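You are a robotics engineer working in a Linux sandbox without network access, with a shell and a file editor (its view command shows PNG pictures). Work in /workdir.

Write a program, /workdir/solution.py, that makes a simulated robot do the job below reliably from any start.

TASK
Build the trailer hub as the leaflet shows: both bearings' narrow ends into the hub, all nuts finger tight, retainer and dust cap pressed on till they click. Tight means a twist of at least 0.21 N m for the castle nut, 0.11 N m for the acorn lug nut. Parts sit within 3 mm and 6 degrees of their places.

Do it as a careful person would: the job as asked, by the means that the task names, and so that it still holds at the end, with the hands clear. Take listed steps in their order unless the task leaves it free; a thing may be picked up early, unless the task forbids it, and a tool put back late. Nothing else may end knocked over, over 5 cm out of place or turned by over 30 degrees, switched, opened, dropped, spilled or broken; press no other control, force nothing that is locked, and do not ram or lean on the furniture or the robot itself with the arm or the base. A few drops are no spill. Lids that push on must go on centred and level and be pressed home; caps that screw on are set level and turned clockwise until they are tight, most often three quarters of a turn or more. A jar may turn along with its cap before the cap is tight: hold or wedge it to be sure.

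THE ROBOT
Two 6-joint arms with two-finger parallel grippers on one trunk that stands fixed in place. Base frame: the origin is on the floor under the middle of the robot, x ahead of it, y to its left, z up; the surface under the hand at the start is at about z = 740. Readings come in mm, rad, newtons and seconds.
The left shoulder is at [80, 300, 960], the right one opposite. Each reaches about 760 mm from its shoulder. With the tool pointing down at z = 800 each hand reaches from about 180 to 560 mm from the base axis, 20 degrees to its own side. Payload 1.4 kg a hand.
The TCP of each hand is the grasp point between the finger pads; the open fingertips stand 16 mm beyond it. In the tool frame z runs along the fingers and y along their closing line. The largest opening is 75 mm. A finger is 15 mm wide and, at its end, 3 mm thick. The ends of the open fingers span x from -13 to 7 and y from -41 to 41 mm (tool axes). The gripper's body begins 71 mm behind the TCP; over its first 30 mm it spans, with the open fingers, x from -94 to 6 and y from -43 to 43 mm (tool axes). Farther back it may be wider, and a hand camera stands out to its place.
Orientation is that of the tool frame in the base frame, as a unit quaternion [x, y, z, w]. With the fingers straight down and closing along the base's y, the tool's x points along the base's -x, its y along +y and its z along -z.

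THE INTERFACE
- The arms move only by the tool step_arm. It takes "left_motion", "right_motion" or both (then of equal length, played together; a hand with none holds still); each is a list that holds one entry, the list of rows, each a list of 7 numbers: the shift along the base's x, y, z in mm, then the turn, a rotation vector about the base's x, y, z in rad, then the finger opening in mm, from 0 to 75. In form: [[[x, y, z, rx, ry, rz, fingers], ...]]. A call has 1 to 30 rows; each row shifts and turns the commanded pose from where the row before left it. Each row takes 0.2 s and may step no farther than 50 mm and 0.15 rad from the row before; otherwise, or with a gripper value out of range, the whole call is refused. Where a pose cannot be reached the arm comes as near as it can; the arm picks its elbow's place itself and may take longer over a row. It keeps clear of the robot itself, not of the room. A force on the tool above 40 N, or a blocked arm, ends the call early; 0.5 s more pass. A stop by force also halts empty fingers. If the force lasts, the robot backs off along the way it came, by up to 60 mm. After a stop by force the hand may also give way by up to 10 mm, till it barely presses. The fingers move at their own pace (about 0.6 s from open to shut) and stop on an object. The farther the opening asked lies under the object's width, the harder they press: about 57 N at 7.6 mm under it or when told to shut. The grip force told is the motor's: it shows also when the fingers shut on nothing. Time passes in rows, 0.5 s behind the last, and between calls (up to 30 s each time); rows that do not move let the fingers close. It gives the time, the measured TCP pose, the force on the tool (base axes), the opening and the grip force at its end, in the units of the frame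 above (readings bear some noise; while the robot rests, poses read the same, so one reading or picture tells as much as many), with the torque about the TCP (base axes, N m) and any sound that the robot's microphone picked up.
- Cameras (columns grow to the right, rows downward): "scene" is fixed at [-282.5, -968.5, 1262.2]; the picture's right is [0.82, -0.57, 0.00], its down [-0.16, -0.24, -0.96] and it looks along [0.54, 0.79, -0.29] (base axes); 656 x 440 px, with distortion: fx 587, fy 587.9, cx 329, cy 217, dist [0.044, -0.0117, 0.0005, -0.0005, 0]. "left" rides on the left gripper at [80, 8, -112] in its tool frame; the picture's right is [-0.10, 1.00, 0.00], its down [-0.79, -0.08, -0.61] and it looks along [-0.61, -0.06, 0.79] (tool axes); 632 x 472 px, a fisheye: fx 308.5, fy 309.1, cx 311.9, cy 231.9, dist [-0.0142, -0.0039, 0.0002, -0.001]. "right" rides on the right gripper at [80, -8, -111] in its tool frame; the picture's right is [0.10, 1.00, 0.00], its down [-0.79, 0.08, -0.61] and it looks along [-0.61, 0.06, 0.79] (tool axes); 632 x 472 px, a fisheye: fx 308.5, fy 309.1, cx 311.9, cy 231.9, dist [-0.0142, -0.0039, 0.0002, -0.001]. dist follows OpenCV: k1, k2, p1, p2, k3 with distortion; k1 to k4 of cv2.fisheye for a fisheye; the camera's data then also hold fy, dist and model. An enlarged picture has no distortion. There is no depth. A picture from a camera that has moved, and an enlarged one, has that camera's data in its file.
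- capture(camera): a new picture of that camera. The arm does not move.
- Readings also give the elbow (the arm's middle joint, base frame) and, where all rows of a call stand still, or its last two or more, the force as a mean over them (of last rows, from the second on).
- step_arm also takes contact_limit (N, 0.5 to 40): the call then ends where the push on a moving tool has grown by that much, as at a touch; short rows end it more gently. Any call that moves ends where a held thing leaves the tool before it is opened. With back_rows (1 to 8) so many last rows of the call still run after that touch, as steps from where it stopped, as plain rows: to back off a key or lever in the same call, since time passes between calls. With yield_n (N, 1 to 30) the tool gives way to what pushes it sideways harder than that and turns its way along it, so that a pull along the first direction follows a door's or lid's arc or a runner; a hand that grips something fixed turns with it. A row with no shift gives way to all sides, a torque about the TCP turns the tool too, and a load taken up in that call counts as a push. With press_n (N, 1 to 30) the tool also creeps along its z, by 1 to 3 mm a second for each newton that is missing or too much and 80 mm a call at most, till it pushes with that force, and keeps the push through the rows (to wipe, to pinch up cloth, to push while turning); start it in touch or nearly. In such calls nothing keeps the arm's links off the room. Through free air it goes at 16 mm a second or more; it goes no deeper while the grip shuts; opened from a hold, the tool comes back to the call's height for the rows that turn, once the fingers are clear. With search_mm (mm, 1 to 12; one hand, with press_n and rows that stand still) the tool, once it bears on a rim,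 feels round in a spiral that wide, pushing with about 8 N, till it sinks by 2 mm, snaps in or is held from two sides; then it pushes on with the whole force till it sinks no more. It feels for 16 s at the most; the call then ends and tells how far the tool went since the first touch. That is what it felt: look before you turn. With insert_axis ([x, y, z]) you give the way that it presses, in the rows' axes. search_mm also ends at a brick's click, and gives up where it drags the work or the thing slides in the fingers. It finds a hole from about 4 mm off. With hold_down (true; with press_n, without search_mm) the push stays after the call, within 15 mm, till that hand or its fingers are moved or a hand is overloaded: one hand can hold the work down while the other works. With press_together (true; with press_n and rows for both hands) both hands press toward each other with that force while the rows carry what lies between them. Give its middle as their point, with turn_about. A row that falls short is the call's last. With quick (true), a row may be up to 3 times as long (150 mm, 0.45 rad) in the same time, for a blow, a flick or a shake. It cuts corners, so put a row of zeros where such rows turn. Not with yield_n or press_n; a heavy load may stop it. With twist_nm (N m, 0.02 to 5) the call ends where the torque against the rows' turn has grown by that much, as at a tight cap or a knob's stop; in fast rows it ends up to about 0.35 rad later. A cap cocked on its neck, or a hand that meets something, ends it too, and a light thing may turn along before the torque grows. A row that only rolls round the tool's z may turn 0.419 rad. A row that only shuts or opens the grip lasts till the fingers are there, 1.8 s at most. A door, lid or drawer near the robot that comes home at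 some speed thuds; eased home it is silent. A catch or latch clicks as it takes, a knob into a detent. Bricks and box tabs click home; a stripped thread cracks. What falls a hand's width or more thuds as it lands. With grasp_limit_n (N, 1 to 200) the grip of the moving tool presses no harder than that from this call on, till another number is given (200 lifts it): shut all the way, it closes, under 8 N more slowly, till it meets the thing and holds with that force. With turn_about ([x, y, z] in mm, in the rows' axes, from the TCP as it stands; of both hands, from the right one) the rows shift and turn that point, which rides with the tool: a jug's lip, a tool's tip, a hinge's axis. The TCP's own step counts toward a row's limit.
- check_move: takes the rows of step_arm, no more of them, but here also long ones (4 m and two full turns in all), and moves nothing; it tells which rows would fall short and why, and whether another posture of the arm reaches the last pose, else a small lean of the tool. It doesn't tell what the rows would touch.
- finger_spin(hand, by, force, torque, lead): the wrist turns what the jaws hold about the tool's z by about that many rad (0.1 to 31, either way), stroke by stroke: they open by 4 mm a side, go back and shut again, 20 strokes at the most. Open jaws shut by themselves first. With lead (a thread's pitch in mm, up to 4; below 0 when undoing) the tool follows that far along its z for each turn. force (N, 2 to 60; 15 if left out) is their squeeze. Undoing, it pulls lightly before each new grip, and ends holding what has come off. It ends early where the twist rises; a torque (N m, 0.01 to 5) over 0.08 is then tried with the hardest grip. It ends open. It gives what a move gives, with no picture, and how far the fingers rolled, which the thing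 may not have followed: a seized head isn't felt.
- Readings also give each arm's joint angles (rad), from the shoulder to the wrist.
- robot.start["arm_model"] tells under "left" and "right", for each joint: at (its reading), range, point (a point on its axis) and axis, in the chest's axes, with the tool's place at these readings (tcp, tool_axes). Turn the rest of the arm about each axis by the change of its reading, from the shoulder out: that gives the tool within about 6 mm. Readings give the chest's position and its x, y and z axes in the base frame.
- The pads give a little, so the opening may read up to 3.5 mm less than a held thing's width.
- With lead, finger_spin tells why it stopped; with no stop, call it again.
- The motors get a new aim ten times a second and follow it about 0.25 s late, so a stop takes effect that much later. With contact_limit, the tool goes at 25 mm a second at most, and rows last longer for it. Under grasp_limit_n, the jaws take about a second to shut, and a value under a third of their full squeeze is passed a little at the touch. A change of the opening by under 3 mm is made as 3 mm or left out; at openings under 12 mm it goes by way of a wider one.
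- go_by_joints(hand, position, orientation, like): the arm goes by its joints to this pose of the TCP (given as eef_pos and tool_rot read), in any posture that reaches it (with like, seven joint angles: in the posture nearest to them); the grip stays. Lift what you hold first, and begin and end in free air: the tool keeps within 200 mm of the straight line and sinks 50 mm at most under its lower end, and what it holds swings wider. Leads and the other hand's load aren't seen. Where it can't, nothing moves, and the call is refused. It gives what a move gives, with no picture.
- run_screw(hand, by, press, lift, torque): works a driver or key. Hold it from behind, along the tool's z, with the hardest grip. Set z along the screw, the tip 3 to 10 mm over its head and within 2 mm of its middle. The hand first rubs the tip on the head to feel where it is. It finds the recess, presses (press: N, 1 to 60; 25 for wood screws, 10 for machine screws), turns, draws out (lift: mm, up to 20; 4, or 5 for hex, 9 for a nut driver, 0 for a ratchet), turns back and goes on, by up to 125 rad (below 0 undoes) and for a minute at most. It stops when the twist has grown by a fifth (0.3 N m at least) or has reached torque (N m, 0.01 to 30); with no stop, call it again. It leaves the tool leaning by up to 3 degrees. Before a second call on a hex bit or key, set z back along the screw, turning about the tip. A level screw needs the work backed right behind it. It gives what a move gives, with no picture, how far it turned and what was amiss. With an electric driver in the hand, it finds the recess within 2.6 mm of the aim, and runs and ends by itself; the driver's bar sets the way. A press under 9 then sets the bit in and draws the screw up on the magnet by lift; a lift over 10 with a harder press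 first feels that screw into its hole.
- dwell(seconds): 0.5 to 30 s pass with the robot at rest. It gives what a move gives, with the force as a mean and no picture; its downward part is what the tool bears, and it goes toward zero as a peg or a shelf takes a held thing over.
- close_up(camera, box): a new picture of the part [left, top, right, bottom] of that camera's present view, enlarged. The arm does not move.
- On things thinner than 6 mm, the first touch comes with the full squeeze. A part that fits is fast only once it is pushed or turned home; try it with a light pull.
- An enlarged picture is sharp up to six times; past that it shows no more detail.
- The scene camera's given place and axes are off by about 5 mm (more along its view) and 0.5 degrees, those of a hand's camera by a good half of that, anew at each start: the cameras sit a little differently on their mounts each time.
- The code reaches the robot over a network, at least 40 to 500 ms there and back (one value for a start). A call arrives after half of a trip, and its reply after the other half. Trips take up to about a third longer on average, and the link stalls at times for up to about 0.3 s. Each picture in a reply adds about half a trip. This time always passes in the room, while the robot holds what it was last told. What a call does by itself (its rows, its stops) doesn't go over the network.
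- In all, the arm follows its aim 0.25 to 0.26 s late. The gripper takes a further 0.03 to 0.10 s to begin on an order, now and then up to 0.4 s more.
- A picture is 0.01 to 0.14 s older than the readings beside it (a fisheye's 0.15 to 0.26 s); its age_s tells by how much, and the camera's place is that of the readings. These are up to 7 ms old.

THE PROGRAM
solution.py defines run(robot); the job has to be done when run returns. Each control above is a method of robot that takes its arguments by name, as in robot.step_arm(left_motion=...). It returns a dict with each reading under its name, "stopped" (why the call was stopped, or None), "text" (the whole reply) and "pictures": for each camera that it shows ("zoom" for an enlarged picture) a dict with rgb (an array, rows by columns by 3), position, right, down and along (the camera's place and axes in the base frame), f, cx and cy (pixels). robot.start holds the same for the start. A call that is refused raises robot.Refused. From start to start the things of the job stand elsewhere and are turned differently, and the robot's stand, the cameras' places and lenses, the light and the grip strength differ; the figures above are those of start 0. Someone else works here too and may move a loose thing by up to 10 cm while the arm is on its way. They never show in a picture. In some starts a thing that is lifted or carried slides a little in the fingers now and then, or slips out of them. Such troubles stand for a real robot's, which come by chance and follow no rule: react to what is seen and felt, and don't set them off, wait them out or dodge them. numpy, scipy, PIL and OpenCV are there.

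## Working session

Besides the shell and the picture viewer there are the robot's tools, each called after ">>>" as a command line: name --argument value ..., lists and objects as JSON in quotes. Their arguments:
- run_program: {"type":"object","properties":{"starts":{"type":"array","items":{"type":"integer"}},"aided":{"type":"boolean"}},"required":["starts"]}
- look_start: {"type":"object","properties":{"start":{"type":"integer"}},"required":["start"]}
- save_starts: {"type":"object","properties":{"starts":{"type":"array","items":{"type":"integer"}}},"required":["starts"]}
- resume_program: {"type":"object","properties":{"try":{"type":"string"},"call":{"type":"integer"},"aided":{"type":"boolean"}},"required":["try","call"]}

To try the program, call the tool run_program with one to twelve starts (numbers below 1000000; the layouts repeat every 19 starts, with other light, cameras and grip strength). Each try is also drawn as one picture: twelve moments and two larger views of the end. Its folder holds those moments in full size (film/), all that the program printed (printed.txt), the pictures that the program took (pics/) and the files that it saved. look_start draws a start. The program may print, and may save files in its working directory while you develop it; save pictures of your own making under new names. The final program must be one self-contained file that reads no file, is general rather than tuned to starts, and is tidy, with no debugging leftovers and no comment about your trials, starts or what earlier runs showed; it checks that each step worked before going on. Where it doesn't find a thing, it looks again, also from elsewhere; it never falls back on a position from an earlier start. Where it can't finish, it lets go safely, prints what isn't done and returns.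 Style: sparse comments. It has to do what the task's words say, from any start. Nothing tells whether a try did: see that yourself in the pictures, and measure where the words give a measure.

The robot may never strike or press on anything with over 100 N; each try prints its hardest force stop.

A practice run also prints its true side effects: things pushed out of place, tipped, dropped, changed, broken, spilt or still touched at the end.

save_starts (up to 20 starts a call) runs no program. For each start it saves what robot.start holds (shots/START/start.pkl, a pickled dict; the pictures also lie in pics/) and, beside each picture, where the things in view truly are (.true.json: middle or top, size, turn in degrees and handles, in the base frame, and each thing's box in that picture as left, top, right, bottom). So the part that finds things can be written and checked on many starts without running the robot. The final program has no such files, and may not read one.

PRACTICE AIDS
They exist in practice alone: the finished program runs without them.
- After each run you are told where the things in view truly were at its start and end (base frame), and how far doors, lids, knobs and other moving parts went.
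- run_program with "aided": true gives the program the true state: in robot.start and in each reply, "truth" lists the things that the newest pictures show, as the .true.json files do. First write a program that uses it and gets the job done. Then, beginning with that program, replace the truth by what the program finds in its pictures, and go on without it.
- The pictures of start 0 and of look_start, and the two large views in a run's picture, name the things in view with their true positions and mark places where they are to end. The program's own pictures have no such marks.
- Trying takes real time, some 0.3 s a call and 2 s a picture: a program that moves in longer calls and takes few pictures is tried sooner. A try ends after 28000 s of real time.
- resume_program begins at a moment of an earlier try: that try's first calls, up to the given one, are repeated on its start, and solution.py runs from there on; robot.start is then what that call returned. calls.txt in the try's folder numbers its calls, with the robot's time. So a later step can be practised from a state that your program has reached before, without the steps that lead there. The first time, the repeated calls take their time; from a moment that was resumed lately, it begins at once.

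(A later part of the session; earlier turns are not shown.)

```bash
cd /workdir; cat src/7_skills.py
```

```text
# ---------------------------------------------------------------- taking and setting down

LEANS = np.r_[-175:180:10, -90, 0, 90, 180] * DEGREE
Grasp = collections.namedtuple("Grasp", "cost tool gape")


class Missing(Trouble):
    """A thing is not where it was believed to be."""

    def __init__(self, thing):
        super().__init__("cannot find the " + thing.kind.name)
        self.thing = thing


class Blocked(Trouble):
    """No hand can get at a thing."""


def endwise(hold):
    return abs(hold.axis[1]) > 0.7


def lean_of(hold):
    """How far the tool leans from the axis of what it holds, in whole steps of five degrees."""
    return 180 if endwise(hold) else 5 * round(math.atan2(-hold.axis[0], -hold.axis[2]) / DEGREE / 5)


def cheapest(grasps):
    best = min(grasps, key=lambda grasp: grasp.cost, default=None)
    if best is None:
        raise Trouble("no free grasp")
    return best


def obscured(point, eyes, solids):
    rays = np.linspace(point, eyes, 16)[2:].reshape(-1, 3)
    return bool(solids) and gaps(np.c_[rays, np.zeros(len(rays))], solids) < 5


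def lowest_tip(hand, tool):
    return (tool @ gripper_balls(hand.side, hand.opening)[:6, :3])[:, 2].min()


def comfort(postures):
    return 0.4 * abs(postures[0][5]) + 4 * max(0, 0.35 - ease(postures).min()) + 2 * (postures[:, 2].min() < STEADY_ELBOW)


class Handling(Survey):
    @staticmethod
    def pinches(thing, suits):
        """The ways to pinch a thing with the jaws square to it, as (cost, tool axes, point, width)."""
        kind, axis = thing.kind, thing.pose.axis
        lying, level = abs(axis[2]) < 0.6, kind.posed(thing.centre, axis).R
        frame, step = (thing.pose.R, 60) if kind.sides == 6 and not lying else (level, 20)
        width = 2 * kind.radius if lying and kind.sides == 6 else kind.width
        places = (20, 14, 25) if kind is lug and lying else (kind.pinch,)
        for lean, spin in itertools.product(LEANS, range(0, 360, step)):
            if suits(round(lean / DEGREE)):
                R = frame @ tool_axes(spin * DEGREE, lean)
                if R[2, 2] < -0.55 and abs(R[2, 1]) < (0.4 if lying else 0.65):
                    for place in places:
                        yield 2 * abs(R[2, 1]) * (1 + 2 * lying) + 0.6 * (place != places[0]), R, thing.pose @ (place * Z), width
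        if kind is lug and lying and suits(180):
            for lean, spin in itertools.product(np.arange(-50, 51, 10) * DEGREE, (-np.pi / 2, np.pi / 2)):
                yield 3, level @ about(1, -np.pi / 2) @ tool_axes(spin, lean), thing.centre, kind.height

    def flat(self, thing):
        """Whether a thing is so thin and low that the fingertips have to touch down beside it."""
        return thing.kind is washer and thing.pose.axis[2] > 0.6 and thing.pose.p[2] < self.ground(thing.centre, False) + 4

    def grasps(self, hand, thing, suits=lambda lean: True):
        """The free grasps of a thing; the fingers open less wide and go less deep where there is little room."""
        flat = self.flat(thing)
        floor, found = self.ground(thing.centre, False) + (0.3 if flat else 1.8), []
        ways = [(cost, Pose(point - R @ PINCH, R), width) for cost, R, point, width in self.pinches(thing, suits)]
        ways = [way for way in ways for q in [np.array([hand.inverse(way[1].shifted(h * Z)) for h in (0, 45)])]
                if ease(q).min() > 0.04 and q[:, 2].min() > STEADY_ELBOW - 0.05 * self.setbacks]
        screens = [s for t in self.tall(thing.centre, thing) for s in t.solids() if s[8] > thing.centre[2] + 12]
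        for extra, play, back in ((0, 14, 0), (1, 8, 0), (2.5, 6, 0 if flat else 2.5)):
            left = []
            for width in {way[2] for way in ways}:
                gape, group = min(75.0, width + play), [way for way in ways if way[2] == width]
                tips = gripper_balls(hand.side, gape)[:12]
                tools = [tool.shifted(-back * tool.axis) for _, tool, _ in group]
                tools = [tool.shifted(-np.clip((floor - ((tool @ tips[:, :3])[:, 2] - tips[:, 3]).min()) / -tool.axis[2], 0, 8 - back)
                                      * (tool.axis if abs(tool.R[2, 1]) > 0.2 else Z * tool.axis[2])) for tool in tools]
                postures = np.array([[hand.inverse(tool.shifted(h * Z)) for h in (0, 10, 25, 45)] for tool in tools])
                rooms = self.room(hand, postures.reshape(-1, 6), gape, [thing], laden=False).reshape(-1, 4)
                for way, tool, q, room in zip(group, tools, postures, rooms):
                    if room[0] > 0.2 and room[1:].min() > 1.2:
                        cost = way[0] + extra + comfort(q) + 0.25 * max(0, 9 - room[1:].min())
                        cost += 5 * obscured(thing.centre, tool @ hand.mount.p + np.outer([18, 45], Z), screens)
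                        found.append(Grasp(cost + self.random.uniform(0, self.setbacks), tool, gape))
                    elif room.min() > -8:
                        left.append(way)
            ways = left
        return found

    def see(self, hand, thing, reach):
        """The pose of a thing that lies within reach mm of its believed place."""
        kind = thing.kind
        picture = hand.look((thing.centre, kind.span + reach + 10))
        ray = unit(thing.centre - picture.pose.p)
        poses, tilt = kind.spins(thing.pose), angle(thing.pose.axis, Z)
        if abs(thing.pose.axis[2]) < 0.6:
            poses += [thing.pose.turned(about(2, a), thing.centre) for a in (-0.2, 0.2, *(np.pi,) * (reach > 8))]
        elif 0.07 < tilt < 1:
            poses += kind.spins(thing.pose.turned(swing(thing.pose.axis, Z), thing.centre))
        guesses = [pose.shifted(ray * depth) for pose in poses for depth in ((0, -8, 8) if reach > 8 else (0,))]
        near = [t for t in self.tall(thing.centre, thing) if thing.pose.p[2] < TABLE + 50 or t.kind is cap]
        others = self.screens(hand) + self.spindle(thing.centre) + [(t.kind.shape, t.pose) for t in near]
        pose, score = locate(picture, kind, guesses, reach, (4, 0.06), others, tries=5 if reach > 8 else 3)
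        log('  see', kind.name, pose and (pose.p - thing.pose.p, round(angle(pose.axis, Z) / DEGREE, 1)), score)  #dev
        if score < 0.4:
            raise Missing(thing)
        return kind.nearest(pose, thing.pose)

    def on_spindle(self, point):
        return np.linalg.norm((point - self.stand.pose.p)[:2]) < 22

    def spindle(self, point):
        return [(STAND[4:5], self.stand.pose)] if self.on_spindle(point) else []

    def feel(self, hand, picture):
        """Measure anew how the held thing sits in the fingers."""
        kind = hand.held.kind
        if kind is seal and hand.width < 45:
            kind = Kind(kind.name, [Squashed(SEAL[0], (0.99, hand.width / 50, 1))], 25, kind.height)
            hand.hold = self.squared(hand.hold)
        others, guess, pinch = self.screens(hand)[:1] + self.spindle(hand.part.p), hand.part, hand.pose @ PINCH

        def fit(guesses, reach):
            pose, score = locate(picture, kind, guesses, reach, (3, 0.08), others)
            centred = pose and abs((hand.pose.R[:, 1] @ pose.R)[:2] @ (pose.inv @ pinch)[:2]) < 3.5
            return pose, score if centred else 0.0

        pose, score = fit(kind.spins(guess) if kind is hub else [guess], 5)
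        if score < 0.5:
            tipped = fit([guess.turned(turn(hand.pose.R[:, 1] * a), pinch) for a in np.arange(-0.6, 0.7, 0.15)], 12)
            pose, score = tipped if tipped[1] > max(score + 0.06, 0.38) else (pose, score)
        if score < 0.3:
            raise Trouble("cannot make out the " + kind.name)
        hold = hand.pose.inv @ kind.nearest(pose, guess)
        log('  feel', kind.name, hold.p - hand.hold.p, rotvec(swing(hand.hold.axis, hold.axis)) / DEGREE, score, 'w', hand.width)  #dev
        hand.hold = hold

    @staticmethod
    def grasped(hand, kind):
        if kind is seal:
            return hand.reply[hand.name + "_gripper_force"] > 0.8
        return 0.8 * kind.width - 2 < hand.width < 2 * max(kind.radius, kind.middle) + 2

    def take(self, hand, thing, choices):
        """Pick a thing up by the best of the grasps that choices(thing) offers."""
        kind = thing.kind
        self.make_way(hand)
        grasp = cheapest(choices(thing))
        for _ in range(3):
            hand.opening = grasp.gape
            self.travel(hand, grasp.tool.shifted(45 * Z))
            self.take_bearings(hand, thing, self.see(hand, thing, 24))
            before = grasp.tool
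            grasp = cheapest(g._replace(cost=g.cost + 3 * angle(g.tool.R[:, 0], before.R[:, 0])) for g in choices(thing))
            if np.linalg.norm(rotvec(grasp.tool.R @ before.R.T)) < 0.4:
                break
        else:
            raise Trouble("no steady grasp")
        tool, hand.opening = grasp.tool, grasp.gape
        hold = tool.inv @ thing.pose
        hand.line(tool.shifted(np.clip(thing.centre[2] + kind.rise(thing.pose.axis) + 5 - lowest_tip(hand, tool), 14, 25) * Z))
        seen = self.see(hand, thing, 7)
        if angle(seen.axis, thing.pose.axis) < 4 * DEGREE and abs(seen.axis[2]) > 0.6:
            seen = seen.turned(swing(seen.axis, thing.pose.axis), seen @ (kind.middle * Z))
        tool = seen @ hold.inv
        self.close_in(hand, tool, self.ground(thing.centre, False))
        if self.flat(thing):
            self.touch_down(hand, PINCH, 4)
        log('  gripping, miss', hand.pose.inv @ tool.p)  #dev
        hand.grip(34 if kind is seal else 0, 30 if kind is cap else 200)
        hand.held, hand.hold = thing, hand.pose.inv @ seen
        self.withdraw(hand)
        log('  lifted', kind.name, 'w', hand.width, hand.reply[hand.name + '_gripper_force'])  #dev
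        if not self.grasped(hand, kind):
            raise Trouble("missed the " + kind.name)
        self.feel(hand, hand.look((hand.part @ (kind.middle * Z), kind.span + 18)))

    @staticmethod
    def close_in(hand, tool, floor):
        """Bring the open fingers to a pose, trimming it while their tips are still clear of the floor."""
        hover = tool.shifted(-np.clip(floor + 5.5 - lowest_tip(hand, tool), 0, 4) * hand.drift(PINCH)[:3])
        for attempt in range(3):
            hand.line(hover.shifted((1 + attempt) * Z), step=6)
            hand.settle(hover, weights=(0.7, 0.7, 0.55), rounds=3)
            depth = (hand.pose @ PINCH - tool @ PINCH)[2] - 0.6
            if depth > 0.9:
                hand.dip(depth, PINCH, 0.5)
            miss = tool.inv @ (hand.pose @ PINCH) - PINCH
            log('  close in', depth, miss)  #dev
            if (abs(miss) < np.array([2.4, 2.6, 1.9]) + attempt / 2).all():
                break
        hand.relax()
        if (abs(tool.inv @ (hand.pose @ PINCH) - PINCH) > (5, 5, 4)).any():
            raise Trouble("something is in the fingers' way")

    def withdraw(self, hand, rise=40):
        """Go straight up, and on till the fingers and what they hold are clear of the spindle."""
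        low = hand.part.p if hand.held else hand.pose @ (16 * Z)
        if self.on_spindle(low):
            rise = max(rise, TABLE + 164 - low[2])
        rise = max(np.arange(rise, 0, -5), key=lambda h: ease(hand.inverse(hand.pose.shifted(h * Z))) > -0.08)
        hand.line(hand.pose.shifted(rise * Z), step=12)

    def take_bearings(self, hand, thing, seen):
        """Make the hand's reckoning agree with the known place of a thing that it sees from near by."""
        kind, centre = thing.kind, seen @ (thing.kind.middle * Z)
        known = thing.centre.copy()
        if np.linalg.norm(centre[:2] - known[:2]) > 16:
            known[:2] = centre[:2]
        hand.register(centre, known)
        for level in (Z, -Z):
            if angle(seen.axis, level) < 4 * DEGREE:
                seen = seen.turned(swing(seen.axis, level), centre)
        thing.pose = seen.shifted(known - centre)

    @staticmethod
    def touch_down(hand, point, most, step=4.0):
        """Go down gently till something bears."""
        for _ in range(int(most / step) + 1):
            height = (hand.pose @ point)[2]
            hand.dip(step, point, 1.0)
            if height - (hand.pose @ point)[2] < 0.4 * step:
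                break
        hand.relax()

    def let_go(self, hand, rise=45, play=9):
        thing, hand.held = hand.held, None
        thing.pose = hand.pose @ hand.hold
        hand.grip(max(hand.width, thing.kind.width) + play)
        self.withdraw(hand, rise)

    def free_spots(self, thing):
        """Places with nothing near, on the bare table or the bare board."""
        spots = np.array([(x, y, self.ground(np.array([x, y, 0]))) for x in range(270, 560, 22) for y in range(-160, 520, 22)])
        solids = [s for s in self.solids(self.left, [thing]) if s[7] < TABLE + 130]
        reach, free = thing.kind.span + 20, []
        for spot in spots[np.linalg.norm(spots[:, :2] - self.stand.pose.p[:2], axis=1) > 125 + thing.kind.span]:
            ring = [(x, y, 0) for x, y in polygon(reach - 8, 8)] + spot
            higher = [s for s in solids if s[8] > spot[2] + 1]
            clear = min(gaps(np.array([[[*spot[:2], min(s[8], spot[2] + 60), 0]]]), [s])[0] for s in higher)
            on_mat = self.mat[tuple(cell_of(ring).round().astype(int).T)].all()
            if clear > reach and on_mat and all(self.ground(p) == spot[2] for p in ring):
                free.append((spot, clear))
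        return free

    def setting(self, hand, hold, rest):
        """The best (cost, tool pose) to set a held thing down as rest lies, turned about its axis at will."""
        kind, best = rest.kind, None
        lying, hold = abs(rest.pose.axis[2]) < 0.6, self.squared(hold)
        for spin in range(0, 360, 180 if lying and not endwise(hold) else 30):
            tool = kind.posed(rest.centre, rest.pose.axis, spin * DEGREE) @ hold.inv
            postures = np.array([hand.inverse(tool.shifted(h * Z)) for h in (2, 40)])
            cost = comfort(postures) + endwise(hold) * 2 * angle(tool.axis, -Z)
            if tool.R[2, 2] < -0.55 and ease(postures).min() > 0.05 and (not best or cost < best[0]):
                gape = 10 + (kind.height if endwise(hold) else kind.width)
                low, high = self.room(hand, postures, gape, [rest], laden=False)
                cost += max(0, -1 - low)
                if low > -8 and high > 10 and (not best or cost < best[0]):
                    best = cost, tool
        return best

    @staticmethod
    def squared(hold):
        """The same hold with the thing's y as near as can be to the closing line."""
        line = X if endwise(hold) else Y
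        across = unit(line - hold.axis * (hold.axis @ line))
        return Pose(hold.p, np.c_[np.cross(across, hold.axis), across, hold.axis])

    def handiness(self, thing):
        """How ill a thing lies for the left hand to take it from above; naught is best."""
        leans = [abs(lean_of(grasp.tool.inv @ thing.pose)) for grasp in self.grasps(self.left, thing, lambda lean: abs(lean) < 140)]
        return min(leans) / 20 if leans else 9 + np.linalg.norm(thing.centre - self.stand.centre) / 100

    def rests(self, thing, worth):
        """Free places for a thing, with ways for it to lie there, in the order of their worth."""
        kind, up, rests = thing.kind, thing.pose.axis[2], []
        spots = sorted(self.free_spots(thing), key=lambda free: self.random.uniform(0, 60) - min(free[1], 70)
                       + 0.4 * abs(np.linalg.norm(free[0][:2] - shoulder(1)[:2]) - 390)
                       + 0.25 * np.linalg.norm(free[0] - thing.centre))
        for k, (spot, _) in enumerate(spots[:24]):
            toward = bearing_of(shoulder(1) - spot) + (0, 1.3, 0, -1.3, 0, np.pi)[k % 6] + self.random.uniform(-0.6, 0.6)
            level = np.array([math.cos(toward), math.sin(toward), 0])
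            for axis in [Z] if up > 0.6 and kind is not lug else [Z, level] if up > -0.6 or kind is lug else [level, -Z]:
                rest = Thing(kind, kind.posed(spot + kind.rise(axis) * Z, axis, np.pi / 6))
                self.things[self.things.index(thing)] = rest
                rests.append((worth(rest) + len(rests) / 30, rest))
                self.things[self.things.index(rest)] = thing
        return sorted(rests, key=lambda rest: rest[0])

    def best_setting(self, hand, hold, rests):
        fits = ((value, self.setting(hand, hold, rest)) for value, rest in rests)
        found = list(itertools.islice(((value + fit[0], fit[1]) for value, fit in fits if fit), 3))
        return min(found, key=lambda fit: fit[0]) if found else None

    def restage(self, thing, worth):
        """Move a thing, with either hand, to a free place and a way of lying that worth(thing) rates best."""
        rests = self.rests(thing, worth)

        def choices(hand):
            settings, options = {}, []
            for grasp in self.grasps(hand, thing):
                hold = grasp.tool.inv @ thing.pose
                way = lean_of(hold), round(hold.axis[1])
                if way not in settings:
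                    settings[way] = self.best_setting(hand, hold, rests)
                if settings[way]:
                    options.append(grasp._replace(cost=grasp.cost + settings[way][0] + angle(grasp.tool.axis, -Z)))
            return options

        plans = [(cheapest(options).cost, hand) for hand in self.hands for options in [choices(hand)] if options]
        if not plans:
            raise Blocked("cannot get at the " + thing.kind.name)
        hand = min(plans, key=lambda plan: plan[0])[1]
        log('restage', thing.kind.name, thing.centre, [(round(float(c), 1), h.name) for c, h in plans], 'rests', np.array([r[0] for r in rests[:6]]))  #dev
        self.take(hand, thing, lambda _: choices(hand))
        self.put(hand, rests)

    def put(self, hand, rests):
        thing, plan = hand.held, self.best_setting(hand, hand.hold, rests)
        if not plan:
            raise Trouble("nowhere to put the " + thing.kind.name)
        tool = plan[1]
        self.travel(hand, tool.shifted(35 * Z))
        hand.line(tool.shifted(8 * Z), step=10)
        self.touch_down(hand, hand.hold.p, 24)
        self.let_go(hand)
        seen = self.see(hand, thing, 12)
        centre = seen @ (thing.kind.middle * Z)
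        thing.pose = seen.shifted((self.ground(centre) + thing.kind.rise(seen.axis) - centre[2]) * Z)
        log('  put', thing.kind.name, thing.centre, thing.pose.axis)  #dev
```

```bash
cd /workdir; cat src/8_fit.py
```

```text
# ---------------------------------------------------------------- putting the parts on

class Step:
    """How a part goes on, in heights of its lower face: where it meets a rim, is let go and ends."""

    def __init__(self, kind, mouth, low, seat, lean=12, over=164.0, twist=0.0, pitch=0.0, turns=0.0, stud=None):
        self.kind, self.mouth, self.low, self.seat = kind, mouth, low, seat
        self.lean, self.over, self.twist, self.pitch, self.stud = lean, over, twist, pitch, stud
        self.thing, self.free, self.turned = None, 2 * np.pi * turns, 0.0


def leaflet():
    return [Step(seal, 67.8, 58.5, 57.4, lean=-15), Step(inner, 130.9, 80, 67.8), Step(hub, None, 59, 57.5, over=167),
            Step(outer, 130.9, 125.8, 117.7), Step(washer, 149.3, 139, 132.2),
            Step(castle, 149.3, 141, 135, twist=0.38, pitch=1.5, turns=3.3),
            Step(retainer, 151.3, 142, 138.3, over=168), Step(cap, 132.5, 129.7, 128.5, over=168),
            *(Step(lug, 128, 119, 109.6, over=150, twist=0.25, pitch=1.27, turns=5.6, stud=stud) for stud in (1, 3, 0, 2, 4))]


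GAP = 3.0
SIXTH = np.pi / 3
HEADINGS = np.arange(36) * 10 * DEGREE
Wrench = collections.namedtuple("Wrench", "hold gape first span")


def runs(free):
    """For each of a ring of places, how many free ones follow it downward and upward."""
    twice = np.r_[free, free].astype(int)
    count = lambda row: int(np.cumprod(row[1:len(free)]).sum())
    return [(count(twice[i + len(free)::-1]), count(twice[i:])) for i in range(len(free))]


def eased(arc):
    """The angles of a brisk turn that starts and ends softly."""
    rows = np.arange(int(abs(arc) / 0.28) + 3)
    pace = np.minimum(rows, rows[::-1]).clip(None, 2) + 1
    return arc * np.cumsum(pace) / pace.sum()


class Assembly(Handling):
    def base(self, step, hub_pose=None):
        """The pose, at the table's level, of the axis that a step's part goes on."""
        if step.kind is not lug and hub_pose is None:
            return self.stand.pose
        offset = STUDS[step.stud] * [1, 1, 0] if step.kind is lug else np.zeros(3)
        return (hub_pose or self.hub.pose) @ Pose(offset - 57.5 * Z)

    def sight(self, hand, step, picture):
        """The step's axis as a picture shows it."""
        others = self.screens(hand) + [(t.kind.shape, t.pose) for t in self.mounted if t is not self.hub]
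        if not self.hub:
            ray = unit(self.stand.centre - picture.pose.p)
            pose, score = locate(picture, stand, [self.stand.pose.shifted(ray * d) for d in (0, -6, 6)], 8, (8, 0.04), others)
            log('  stand', pose and pose @ (130 * Z) - self.stand.pose @ (130 * Z))  #dev
            if score < 0.3:
                raise Trouble("cannot make out the stand")
            self.sightings.append((hand, hand.read, self.stand, hand.pose.inv @ pose))
            return pose
        others = [(STAND[4:5], self.stand.pose)] + others[:2 if hand.held else 1] + [
            (t.kind.shape, t.pose) for t in self.mounted if t.kind in (castle, retainer, cap, lug)]
        ray = unit(self.hub.centre - picture.pose.p)
        pose, score = locate(picture, hub, [self.hub.pose.shifted(ray * d) for d in (0, -5, 5)], 8, (6, 0.04), others)
        if score < 0.65:
            pose, score = locate(picture, hub, hub.spins(self.hub.pose), 12, (6, 0.04), others, tries=4)
        if score < 0.4:
            raise Trouble("cannot make out the hub")
        pose = hub.nearest(pose, self.hub.pose)
        spun = about(2, bearing_of(pose.R[:, 0]) - bearing_of(self.hub.pose.R[:, 0]))
        log('  hub', pose @ (90 * Z) - self.hub.pose @ (90 * Z), 'tilt', angle(pose.axis, Z) / DEGREE, 'spun', rotvec(spun)[2] / DEGREE, score)  #dev
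        for thing in self.mounted:
            if thing.kind in (hub, lug):
                thing.pose = thing.pose.turned(spun, self.stand.pose.p)
        return self.base(step, pose)

    def view_of_work(self, hand, step):
        spots = [(self.hub.pose @ (55 * Z), 85) if self.hub else (self.stand.pose @ ((step.mouth or 70) * 0.6 * Z), 100)]
        if hand.held:
            spots.append((hand.part @ (step.kind.middle * Z), step.kind.span + 10))
        return hand.look(*spots)

    def headings(self, hand, step, hold, heights, opening, margin=0.8):
        """The postures, at some heights, that hold a part on its axis at each heading, and which of them are free."""
        base, hold = Pose(self.base(step).p), self.squared(hold)
        tools = [[base @ Pose(h * Z, about(2, heading)) @ hold.inv for h in heights] for heading in HEADINGS]
        postures = np.array([[hand.inverse(tool) for tool in column] for column in tools])
        free = ease(postures).min(1) > 0.04
        if free.any():
            rooms = self.room(hand, postures[free].reshape(-1, 6), opening, laden=False)
            free[free] = rooms.reshape(-1, len(heights)).min(1) > margin
        return postures, free

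    def behind_cap(self, point, eye):
        return any(CAP[0].hides(t.pose.inv @ [point], t.pose.inv @ eye)[0] for t in self.mounted if t.kind is cap)

    def approach(self, hand, step, hold, margin=0.8):
        """The best (cost, tool pose) from which to bring a part down, held so."""
        heights = step.over, (step.over + step.low) / 2, step.low
        postures, free = self.headings(hand, step, hold, heights, step.kind.width + 6, margin)
        options = []
        for q, ok, (down, up) in zip(postures, free, runs(free)):
            eye = hand.forward(q[-1]) @ hand.mount.p
            if ok and not (step.kind is lug and self.behind_cap(self.base(step) @ (129 * Z), eye)):
                tool, cost = hand.forward(q[0]), comfort(q) + 0.3 * max(0, 3 - min(down, up))
                if step.kind is hub:
                    # A stud that points away from the shoulder would be hard to reach.
                    cost += 0.6 * math.cos(5 * (bearing_of((tool @ hold).R[:, 0]) - bearing_of(tool.p - shoulder(hand.side))))
                options.append((cost, tool))
        return min(options, key=lambda option: option[0]) if options else None

    def mountable(self, step, most):
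        """A function that lists, for a thing, the left hand's grasps with which it can go on."""
        @functools.lru_cache(None)
        def cost_of(lean):
            if not -50 <= lean <= most or (step.kind is hub and not 0 <= lean <= 25):
                return None
            R = tool_axes(0, lean * DEGREE)
            found = self.approach(self.left, step, Pose(max(step.kind.pinch, 7) * Z - R @ PINCH, R).inv)
            return found and found[0] + abs(lean - step.lean) / 16

        return lambda thing: [grasp._replace(cost=grasp.cost + cost_of(lean_of(grasp.tool.inv @ thing.pose)))
                              for grasp in self.grasps(self.left, thing, lambda lean: cost_of(lean) is not None)]

    def align(self, hand, step, height, aside=0.0, tolerance=0.9):
        """Bring the held part level and on its axis, as far over a height as the shoulder will then lower it."""
        for attempt in range(5):
            picture = self.view_of_work(hand, step)
            self.feel(hand, picture)
            part, target = hand.part, self.sight(hand, step, picture)
            place = target @ (height * Z) - GAP * hand.drift(hand.hold.p)[:3] + aside * unit(hand.pose.R[:, 0] * [1, 1, 0])
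            miss, tilt = part.p - place, angle(part.axis, target.axis)
            log('  align', miss, tilt / DEGREE); import devtools; devtools.compare(hand, step, target)  #dev
            if np.linalg.norm(miss[:2]) < tolerance + 0.15 * attempt and abs(miss[2]) < 2 and tilt < 1.8 * DEGREE:
                break
            if step.kind is seal and height > step.mouth and hand.width > 45:
                break  # It has sprung round on the spindle, and would fall if drawn off again.
            goal = Pose(place, swing(part.axis, target.axis) @ part.R) @ hand.hold.inv
            if np.linalg.norm(miss) > 3 or tilt > 2 * DEGREE:
                hand.line(goal, step=10)
            hand.settle(goal, hand.hold.p, rounds=3)
        return target

    @staticmethod
    def height(hand, target):
        return (target.inv @ hand.part.p)[2]

    def wriggle(self, hand, wobble):
        """Turn the held part to and fro and round a small spiral, bearing on it lightly, so that it finds its way."""
        start, pivot = hand.pose, hand.part.p
        phases = np.linspace(0, 1, 17)[1:]
        for extent in (0.4, 0.25, 0.12, 0.0):
            poses = [start.turned(about(2, -extent * math.sin(2 * np.pi * t)), pivot)
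                     .shifted(wobble * math.sin(np.pi * t) * np.array([math.cos(12 * t), math.sin(12 * t), 0])) for t in phases]
            postures = np.array([hand.inverse(pose) for pose in poses])
            rooms = self.room(hand, np.vstack([hand.q, postures]), hand.width, laden=False)
            if ease(postures).min() > -0.02 and rooms.min() > min(rooms[0], 3) - wobble - 0.5:
                break
        hand.follow(postures, rest=1, force=-4 * Z)

    def sink(self, hand, target, height, stride):
        """Lower the held part along its axis toward a height; tells how high it is then."""
        catches = 0
        for _ in range(40):
            before = self.height(hand, target)
            depth = min(stride, before - height + 1.5)
            if before < height + 0.5 or catches > 2:
                break
            if stride < 5:
                hand.dip(depth, hand.hold.p)
            else:
                hand.line(Pose(target @ ((before - depth) * Z), hand.part.R) @ hand.hold.inv, step=6, rest=1)
            log('  sink', target.inv @ hand.part.p, hand.force)  #dev
            if before - self.height(hand, target) < 0.4 * depth:
                catches += 1
                self.wriggle(hand, 1.2 * catches)
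                log('  wriggled', target.inv @ hand.part.p, hand.force)  #dev
        reached = self.height(hand, target)
        hand.relax()
        return reached

    def enter(self, hand, step):
        """Feed the held part in past its rim; where it will not go, try a little to either side."""
        depth = min(6.0, step.mouth - step.low)
        for aside in (0, -1.6, 1.6, -3, 3):
            target = self.align(hand, step, step.mouth, aside)
            hand.dip(self.height(hand, target) - step.mouth + 1, hand.hold.p)
            self.sink(hand, target, step.mouth - depth, 3.5)
            picture = self.view_of_work(hand, step)
            self.feel(hand, picture)
            target = self.sight(hand, step, picture)
            height = self.height_seen(hand.part, step.kind, target, picture)
            log('  entered', target.inv @ hand.part.p, 'height', height, 'tilt', angle(hand.part.axis, target.axis) / DEGREE); import devtools; devtools.compare(hand, step, target)  #dev
            if height < step.mouth - 0.6 * depth and angle(hand.part.axis, target.axis) < 8 * DEGREE:
                return target
            hand.line(hand.pose.shifted((step.mouth + GAP + 1 - min(height, step.mouth)) * Z), step=4)
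        raise Trouble("the " + step.kind.name + " will not go on")

    @staticmethod
    def height_seen(pose, kind, target, picture, size=0.3):
        """The height of a part on an axis, by its line of sight more than by its apparent size."""
        centre, ray = target.inv @ (pose @ (kind.middle * Z)), unit(pose.p - picture.pose.p) @ target.R
        slide = -(centre[:2] @ ray[:2]) / (ray[:2] @ ray[:2] + size)
        return centre[2] + slide * ray[2] - kind.middle

    def bring_on(self, step):
        hand = self.left
        plan = self.approach(hand, step, hand.hold) or self.approach(hand, step, hand.hold, -1.5)
        if not plan:
            raise Trouble("held badly")
        self.travel(hand, plan[1])
        if step.kind is hub:
            self.feel(hand, hand.look((hand.part @ (50 * Z), 90)))
            target = self.stand.pose
            goal = Pose(target @ (155 * Z), swing(hand.part.axis, Z) @ hand.part.R) @ hand.hold.inv
            hand.line(goal, step=8)
            hand.settle(goal, hand.hold.p, rounds=3)
        else:
            top = 151.5 if step.kind is cap else 149.3
            if step.kind is not lug and step.mouth < top - 5:
                target = self.align(hand, step, top + 3, tolerance=2.2)
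                if self.sink(hand, target, step.mouth + GAP + 3, 16) > step.mouth + GAP + 8:
                    raise Trouble("caught on the spindle")
            target = self.enter(hand, step)
        if step.low < (step.mouth or 200) - 7:
            height = self.sink(hand, target, step.low, 14 if step.kind in (hub, inner) else 3.5)
            if height > step.low + (3 if step.twist else 4.5) and step.kind in (hub, seal, castle):
                raise Trouble("caught on the spindle")

    def wrench(self, step):
        """The hold on a nut with which the hand can turn it farthest, and the heading to start from."""
        best = None
        for play, lean in itertools.product((15, 10), np.arange(-10, 41, 5)):
            R, gape = tool_axes(0, lean * DEGREE), step.kind.width + play
            hold = Pose((24 if step.kind is lug else 10.5) * Z - R @ PINCH, R).inv
            postures, free = self.headings(self.left, step, hold, (step.seat, step.seat + 7), gape)
            for usable, penalty in ((free & (postures[:, :, 2].min(1) > STEADY_ELBOW), 0), (free, 4)):
                for i, (down, _) in enumerate(runs(usable)):
                    worth = min(down, 19) + play / 2 - abs(lean - 10) / 8 - comfort(postures[i]) - comfort(postures[i - down])
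                    worth -= penalty + 8 * (down < 7)
                    if usable[i] and down >= 4 and (not best or worth > best[0]):
                        best = worth, Wrench(hold, gape, HEADINGS[i], min(down, 19) * 10 * DEGREE)
        if not best:
            raise Trouble("no room to turn the " + step.kind.name)
        log('  wrench', lean_of(best[1].hold), best[1].gape, best[1].first / DEGREE, best[1].span / DEGREE)  #dev
        return best[1]

    @staticmethod
    def twist(hand, step, angles, **options):
        """Turn the fingers clockwise about a nut's axis, down its thread; tells whether they were stopped."""
        start, pivot = hand.pose, hand.part.p
        postures = [hand.inverse(start.turned(about(2, -a), pivot).shifted(-a * step.pitch / 2 / np.pi * Z)) for a in angles]
        step.turned += angles[-1]
        try:
            hand.follow(postures, force=-1.5 * Z, **options)
        except Trouble as trouble:
            if not re.search("torque|left the tool|short", str(trouble)):
                raise
            return True
        return False

    def stroke(self, hand, step, arc):
        """Turn a nut on with a light grip, briskly while it has thread to spare; tells whether it may have come tight."""
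        brisk = min(arc, step.free - step.turned)
        # Ending between two flats, the jaws stand wider if the nut has stayed behind.
        pieces = [min(brisk, (brisk - 0.26) // SIXTH * SIXTH + SIXTH - 0.26)] if brisk > 0.6 else []
        if brisk < arc or not pieces:
            pieces += [0.42] * max(int((arc - sum(pieces)) / 0.42), not pieces)
        hand.opening = step.kind.width - 5.5
        for k, piece in enumerate(pieces):
            pivot, before = hand.part.p, hand.part  #dev
            angles = eased(piece) if piece > 0.45 else [piece / 2, piece]
            stopped = self.twist(hand, step, angles, wait=0 if k else 2, rest=1, quick=True)
            log('  stroke', piece / DEGREE, (-rotvec(hand.part.R @ before.R.T)[2] / DEGREE + 30) % 360 - 30, stopped, 'w', hand.width, 'drift', hand.part.p - pivot, hand.torque(hand.part.p)[2], 'count', step.turned / DEGREE); import devtools; devtools.tell(hand, step.kind.name, above=830)  #dev
            if stopped or abs(hand.width - step.kind.width + 0.7) > 0.9 or hand.torque(hand.part.p)[2] > 0.17:
                return True
        return False

    def tighten(self, hand, step):
        """Turn a nut on, little by little, with the full grip; tells whether it withstands the step's twist."""
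        hand.grip(step.kind.width - 9)
        start, pivot, narrowest = hand.pose, hand.part.p, hand.width
        for arc in (0.12, 0.24, 0.36, 0.48):
            turned = -rotvec(hand.pose.R @ start.R.T)[2]
            self.twist(hand, step, [arc - turned], rest=3)
            torque, narrowest = hand.torque(pivot)[2], min(narrowest, hand.width)
            log('  tighten', arc, -rotvec(hand.pose.R @ start.R.T)[2], 'w', hand.width, 'torque', torque, hand.force); import devtools; devtools.tell(hand, step.kind.name, above=830)  #dev
            if not self.grasped(hand, step.kind) or (turned > 0.05 and torque < 0.13):
                break
            if torque > step.twist or (torque > 0.17 and hand.width > narrowest + 1):
                return True
        return False

    def start_thread(self, step):
        """Give a nut that has just been put on as much of a turn as there is room for."""
        hand = self.left
        hand.hold, step.turned = self.squared(hand.hold), 0.0
        free = self.headings(hand, step, hand.hold, (step.low,), step.kind.width + 8)[1]
        room = runs(free)[round(bearing_of(hand.part.R[:, 0]) / DEGREE / 10) % 36][0]
        if room > 2 and abs(lean_of(hand.hold)) < 30:
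            self.twist(hand, step, np.arange(1, min(room - 2, 12) + 1) * 8 * DEGREE, rest=1, twist_nm=0.2)

    def regrip(self, nut, wrench, near, look):
        """Bring the open fingers round a nut's flats, as far back as they may go; tells by how much they fall short."""
        hand, slack = self.left, max(0.1, SIXTH - wrench.span + 0.2)
        hand.opening = wrench.gape
        if hand.adrift:
            hand.grip(wrench.gape)
            hand.anchor()

        def goal(short):
            return Pose(nut.pose.p, about(2, wrench.first - max(-0.1, short))) @ wrench.hold.inv

        short = (wrench.first - bearing_of(nut.pose.R[:, 0]) + slack) % SIXTH - slack
        if near:
            back = (wrench.first - bearing_of((hand.pose @ wrench.hold).R[:, 0]) + 0.5) % (2 * np.pi) - 0.5 - max(-0.1, short)
            hand.follow([hand.inverse(goal(short).turned(about(2, a - back), nut.pose.p)) for a in eased(back)],
                        wait=2, quick=True)
        else:
            self.travel(hand, max((goal(short).shifted(h * Z) for h in (20, 13, 6)), key=lambda pose: ease(hand.inverse(pose)) > 0))
        for attempt in range(5):
            if look:
                seen = self.see(hand, nut, 8)
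                nut.pose = Pose(seen.p, about(2, bearing_of(seen.R[:, 0])))
                short += wrapped(6 * (wrench.first - bearing_of(seen.R[:, 0]) - short)) / 6
                short += SIXTH * (short < -slack - 0.1) - SIXTH * (short > wrench.span - 0.1)
            miss = (hand.pose @ wrench.hold).inv @ goal(short) @ wrench.hold
            turned, room = abs(bearing_of(miss.R[:, 0])), 2.8 + attempt / 2
            log('  regrip', miss.p, bearing_of(miss.R[:, 0]) / DEGREE, 'look' * bool(look), 'short', short / DEGREE)  #dev
            if (abs(miss.p + 0.3 * Z) < (room, min(room, (wrench.gape - nut.kind.width) / 2 - 1.5), room - 0.5)).all() and turned < 0.15:
                hand.hold = hand.pose.inv @ Pose(nut.pose.p, (hand.pose @ wrench.hold).R)
                return max(-0.1, short)
            look = np.linalg.norm(miss.p) > 8 or turned > 0.3
            if look or turned > 0.12:
                hand.line(goal(short), step=8)
            hand.settle(goal(short), weights=(0.6, 0.6, 0.6), rounds=2)
        raise Trouble("cannot get a grip on the " + nut.kind.name)

    def screw(self, step, nut):
        """Run a nut down, stroke by stroke, till it withstands the step's twist."""
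        hand, wrench = self.left, self.wrench(step)
        stiff = False
        for count in range(60):
            short, before = self.regrip(nut, wrench, count > 0, stiff or count % 3 == 0), step.turned
            if stiff and self.tighten(hand, step):
                hand.grip(wrench.gape)
                return self.withdraw(hand, 30)
            stiff = hand.torque(nut.pose.p)[2] > 0.17 if stiff else self.stroke(hand, step, wrench.span - short)
            sunk = (step.turned - before) * step.pitch / 2 / np.pi
            nut.pose = Pose(nut.pose.p - sunk * Z, about(2, bearing_of(hand.part.R[:, 0])))
            if step.turned > step.free + 8 * np.pi:
                break
        step.turned = step.free
        raise Trouble("the " + nut.kind.name + " does not come tight")

    def press_home(self, step):
        """Press on a part with the fingertips till it clicks."""
        hand, tip = self.left, np.array([2.0, 0, 16])
        top = step.seat + step.kind.height
        options = [self.approach(hand, Step(step.kind, None, top + 3, 0, over=top + 20), Pose(-R @ tip, R).inv)
                   for R in (tool_axes(0, lean * DEGREE) for lean in (0, 10, 20, 30))]
        if not any(options):
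            raise Trouble("no room to press the " + step.kind.name)
        tool = min(((plan[0] + 0.5 * k, plan[1]) for k, plan in enumerate(options) if plan), key=lambda plan: plan[0])[1]
        hand.opening = 25.0 if step.kind is retainer else 13.0
        self.travel(hand, tool)
        target = self.sight(hand, step, self.view_of_work(hand, step))
        goal = Pose(target @ (top * Z) - 5 * hand.drift(tip)[:3] - tool.R @ tip, tool.R)
        hand.line(goal, step=8)
        hand.settle(goal, tip, rounds=3)
        self.touch_down(hand, tip, 10)
        with contextlib.suppress(Trouble):
            for force in itertools.takewhile(lambda _: not hand.clicked, (10, 18, 25, 31, 37, 43, 49)):
                hand.push(force, tip)
                log('  push', force, target.inv @ (hand.pose @ tip), hand.force, hand.clicked)  #dev
        hand.relax()
        hand.line(hand.pose.shifted(25 * Z), step=10)
```

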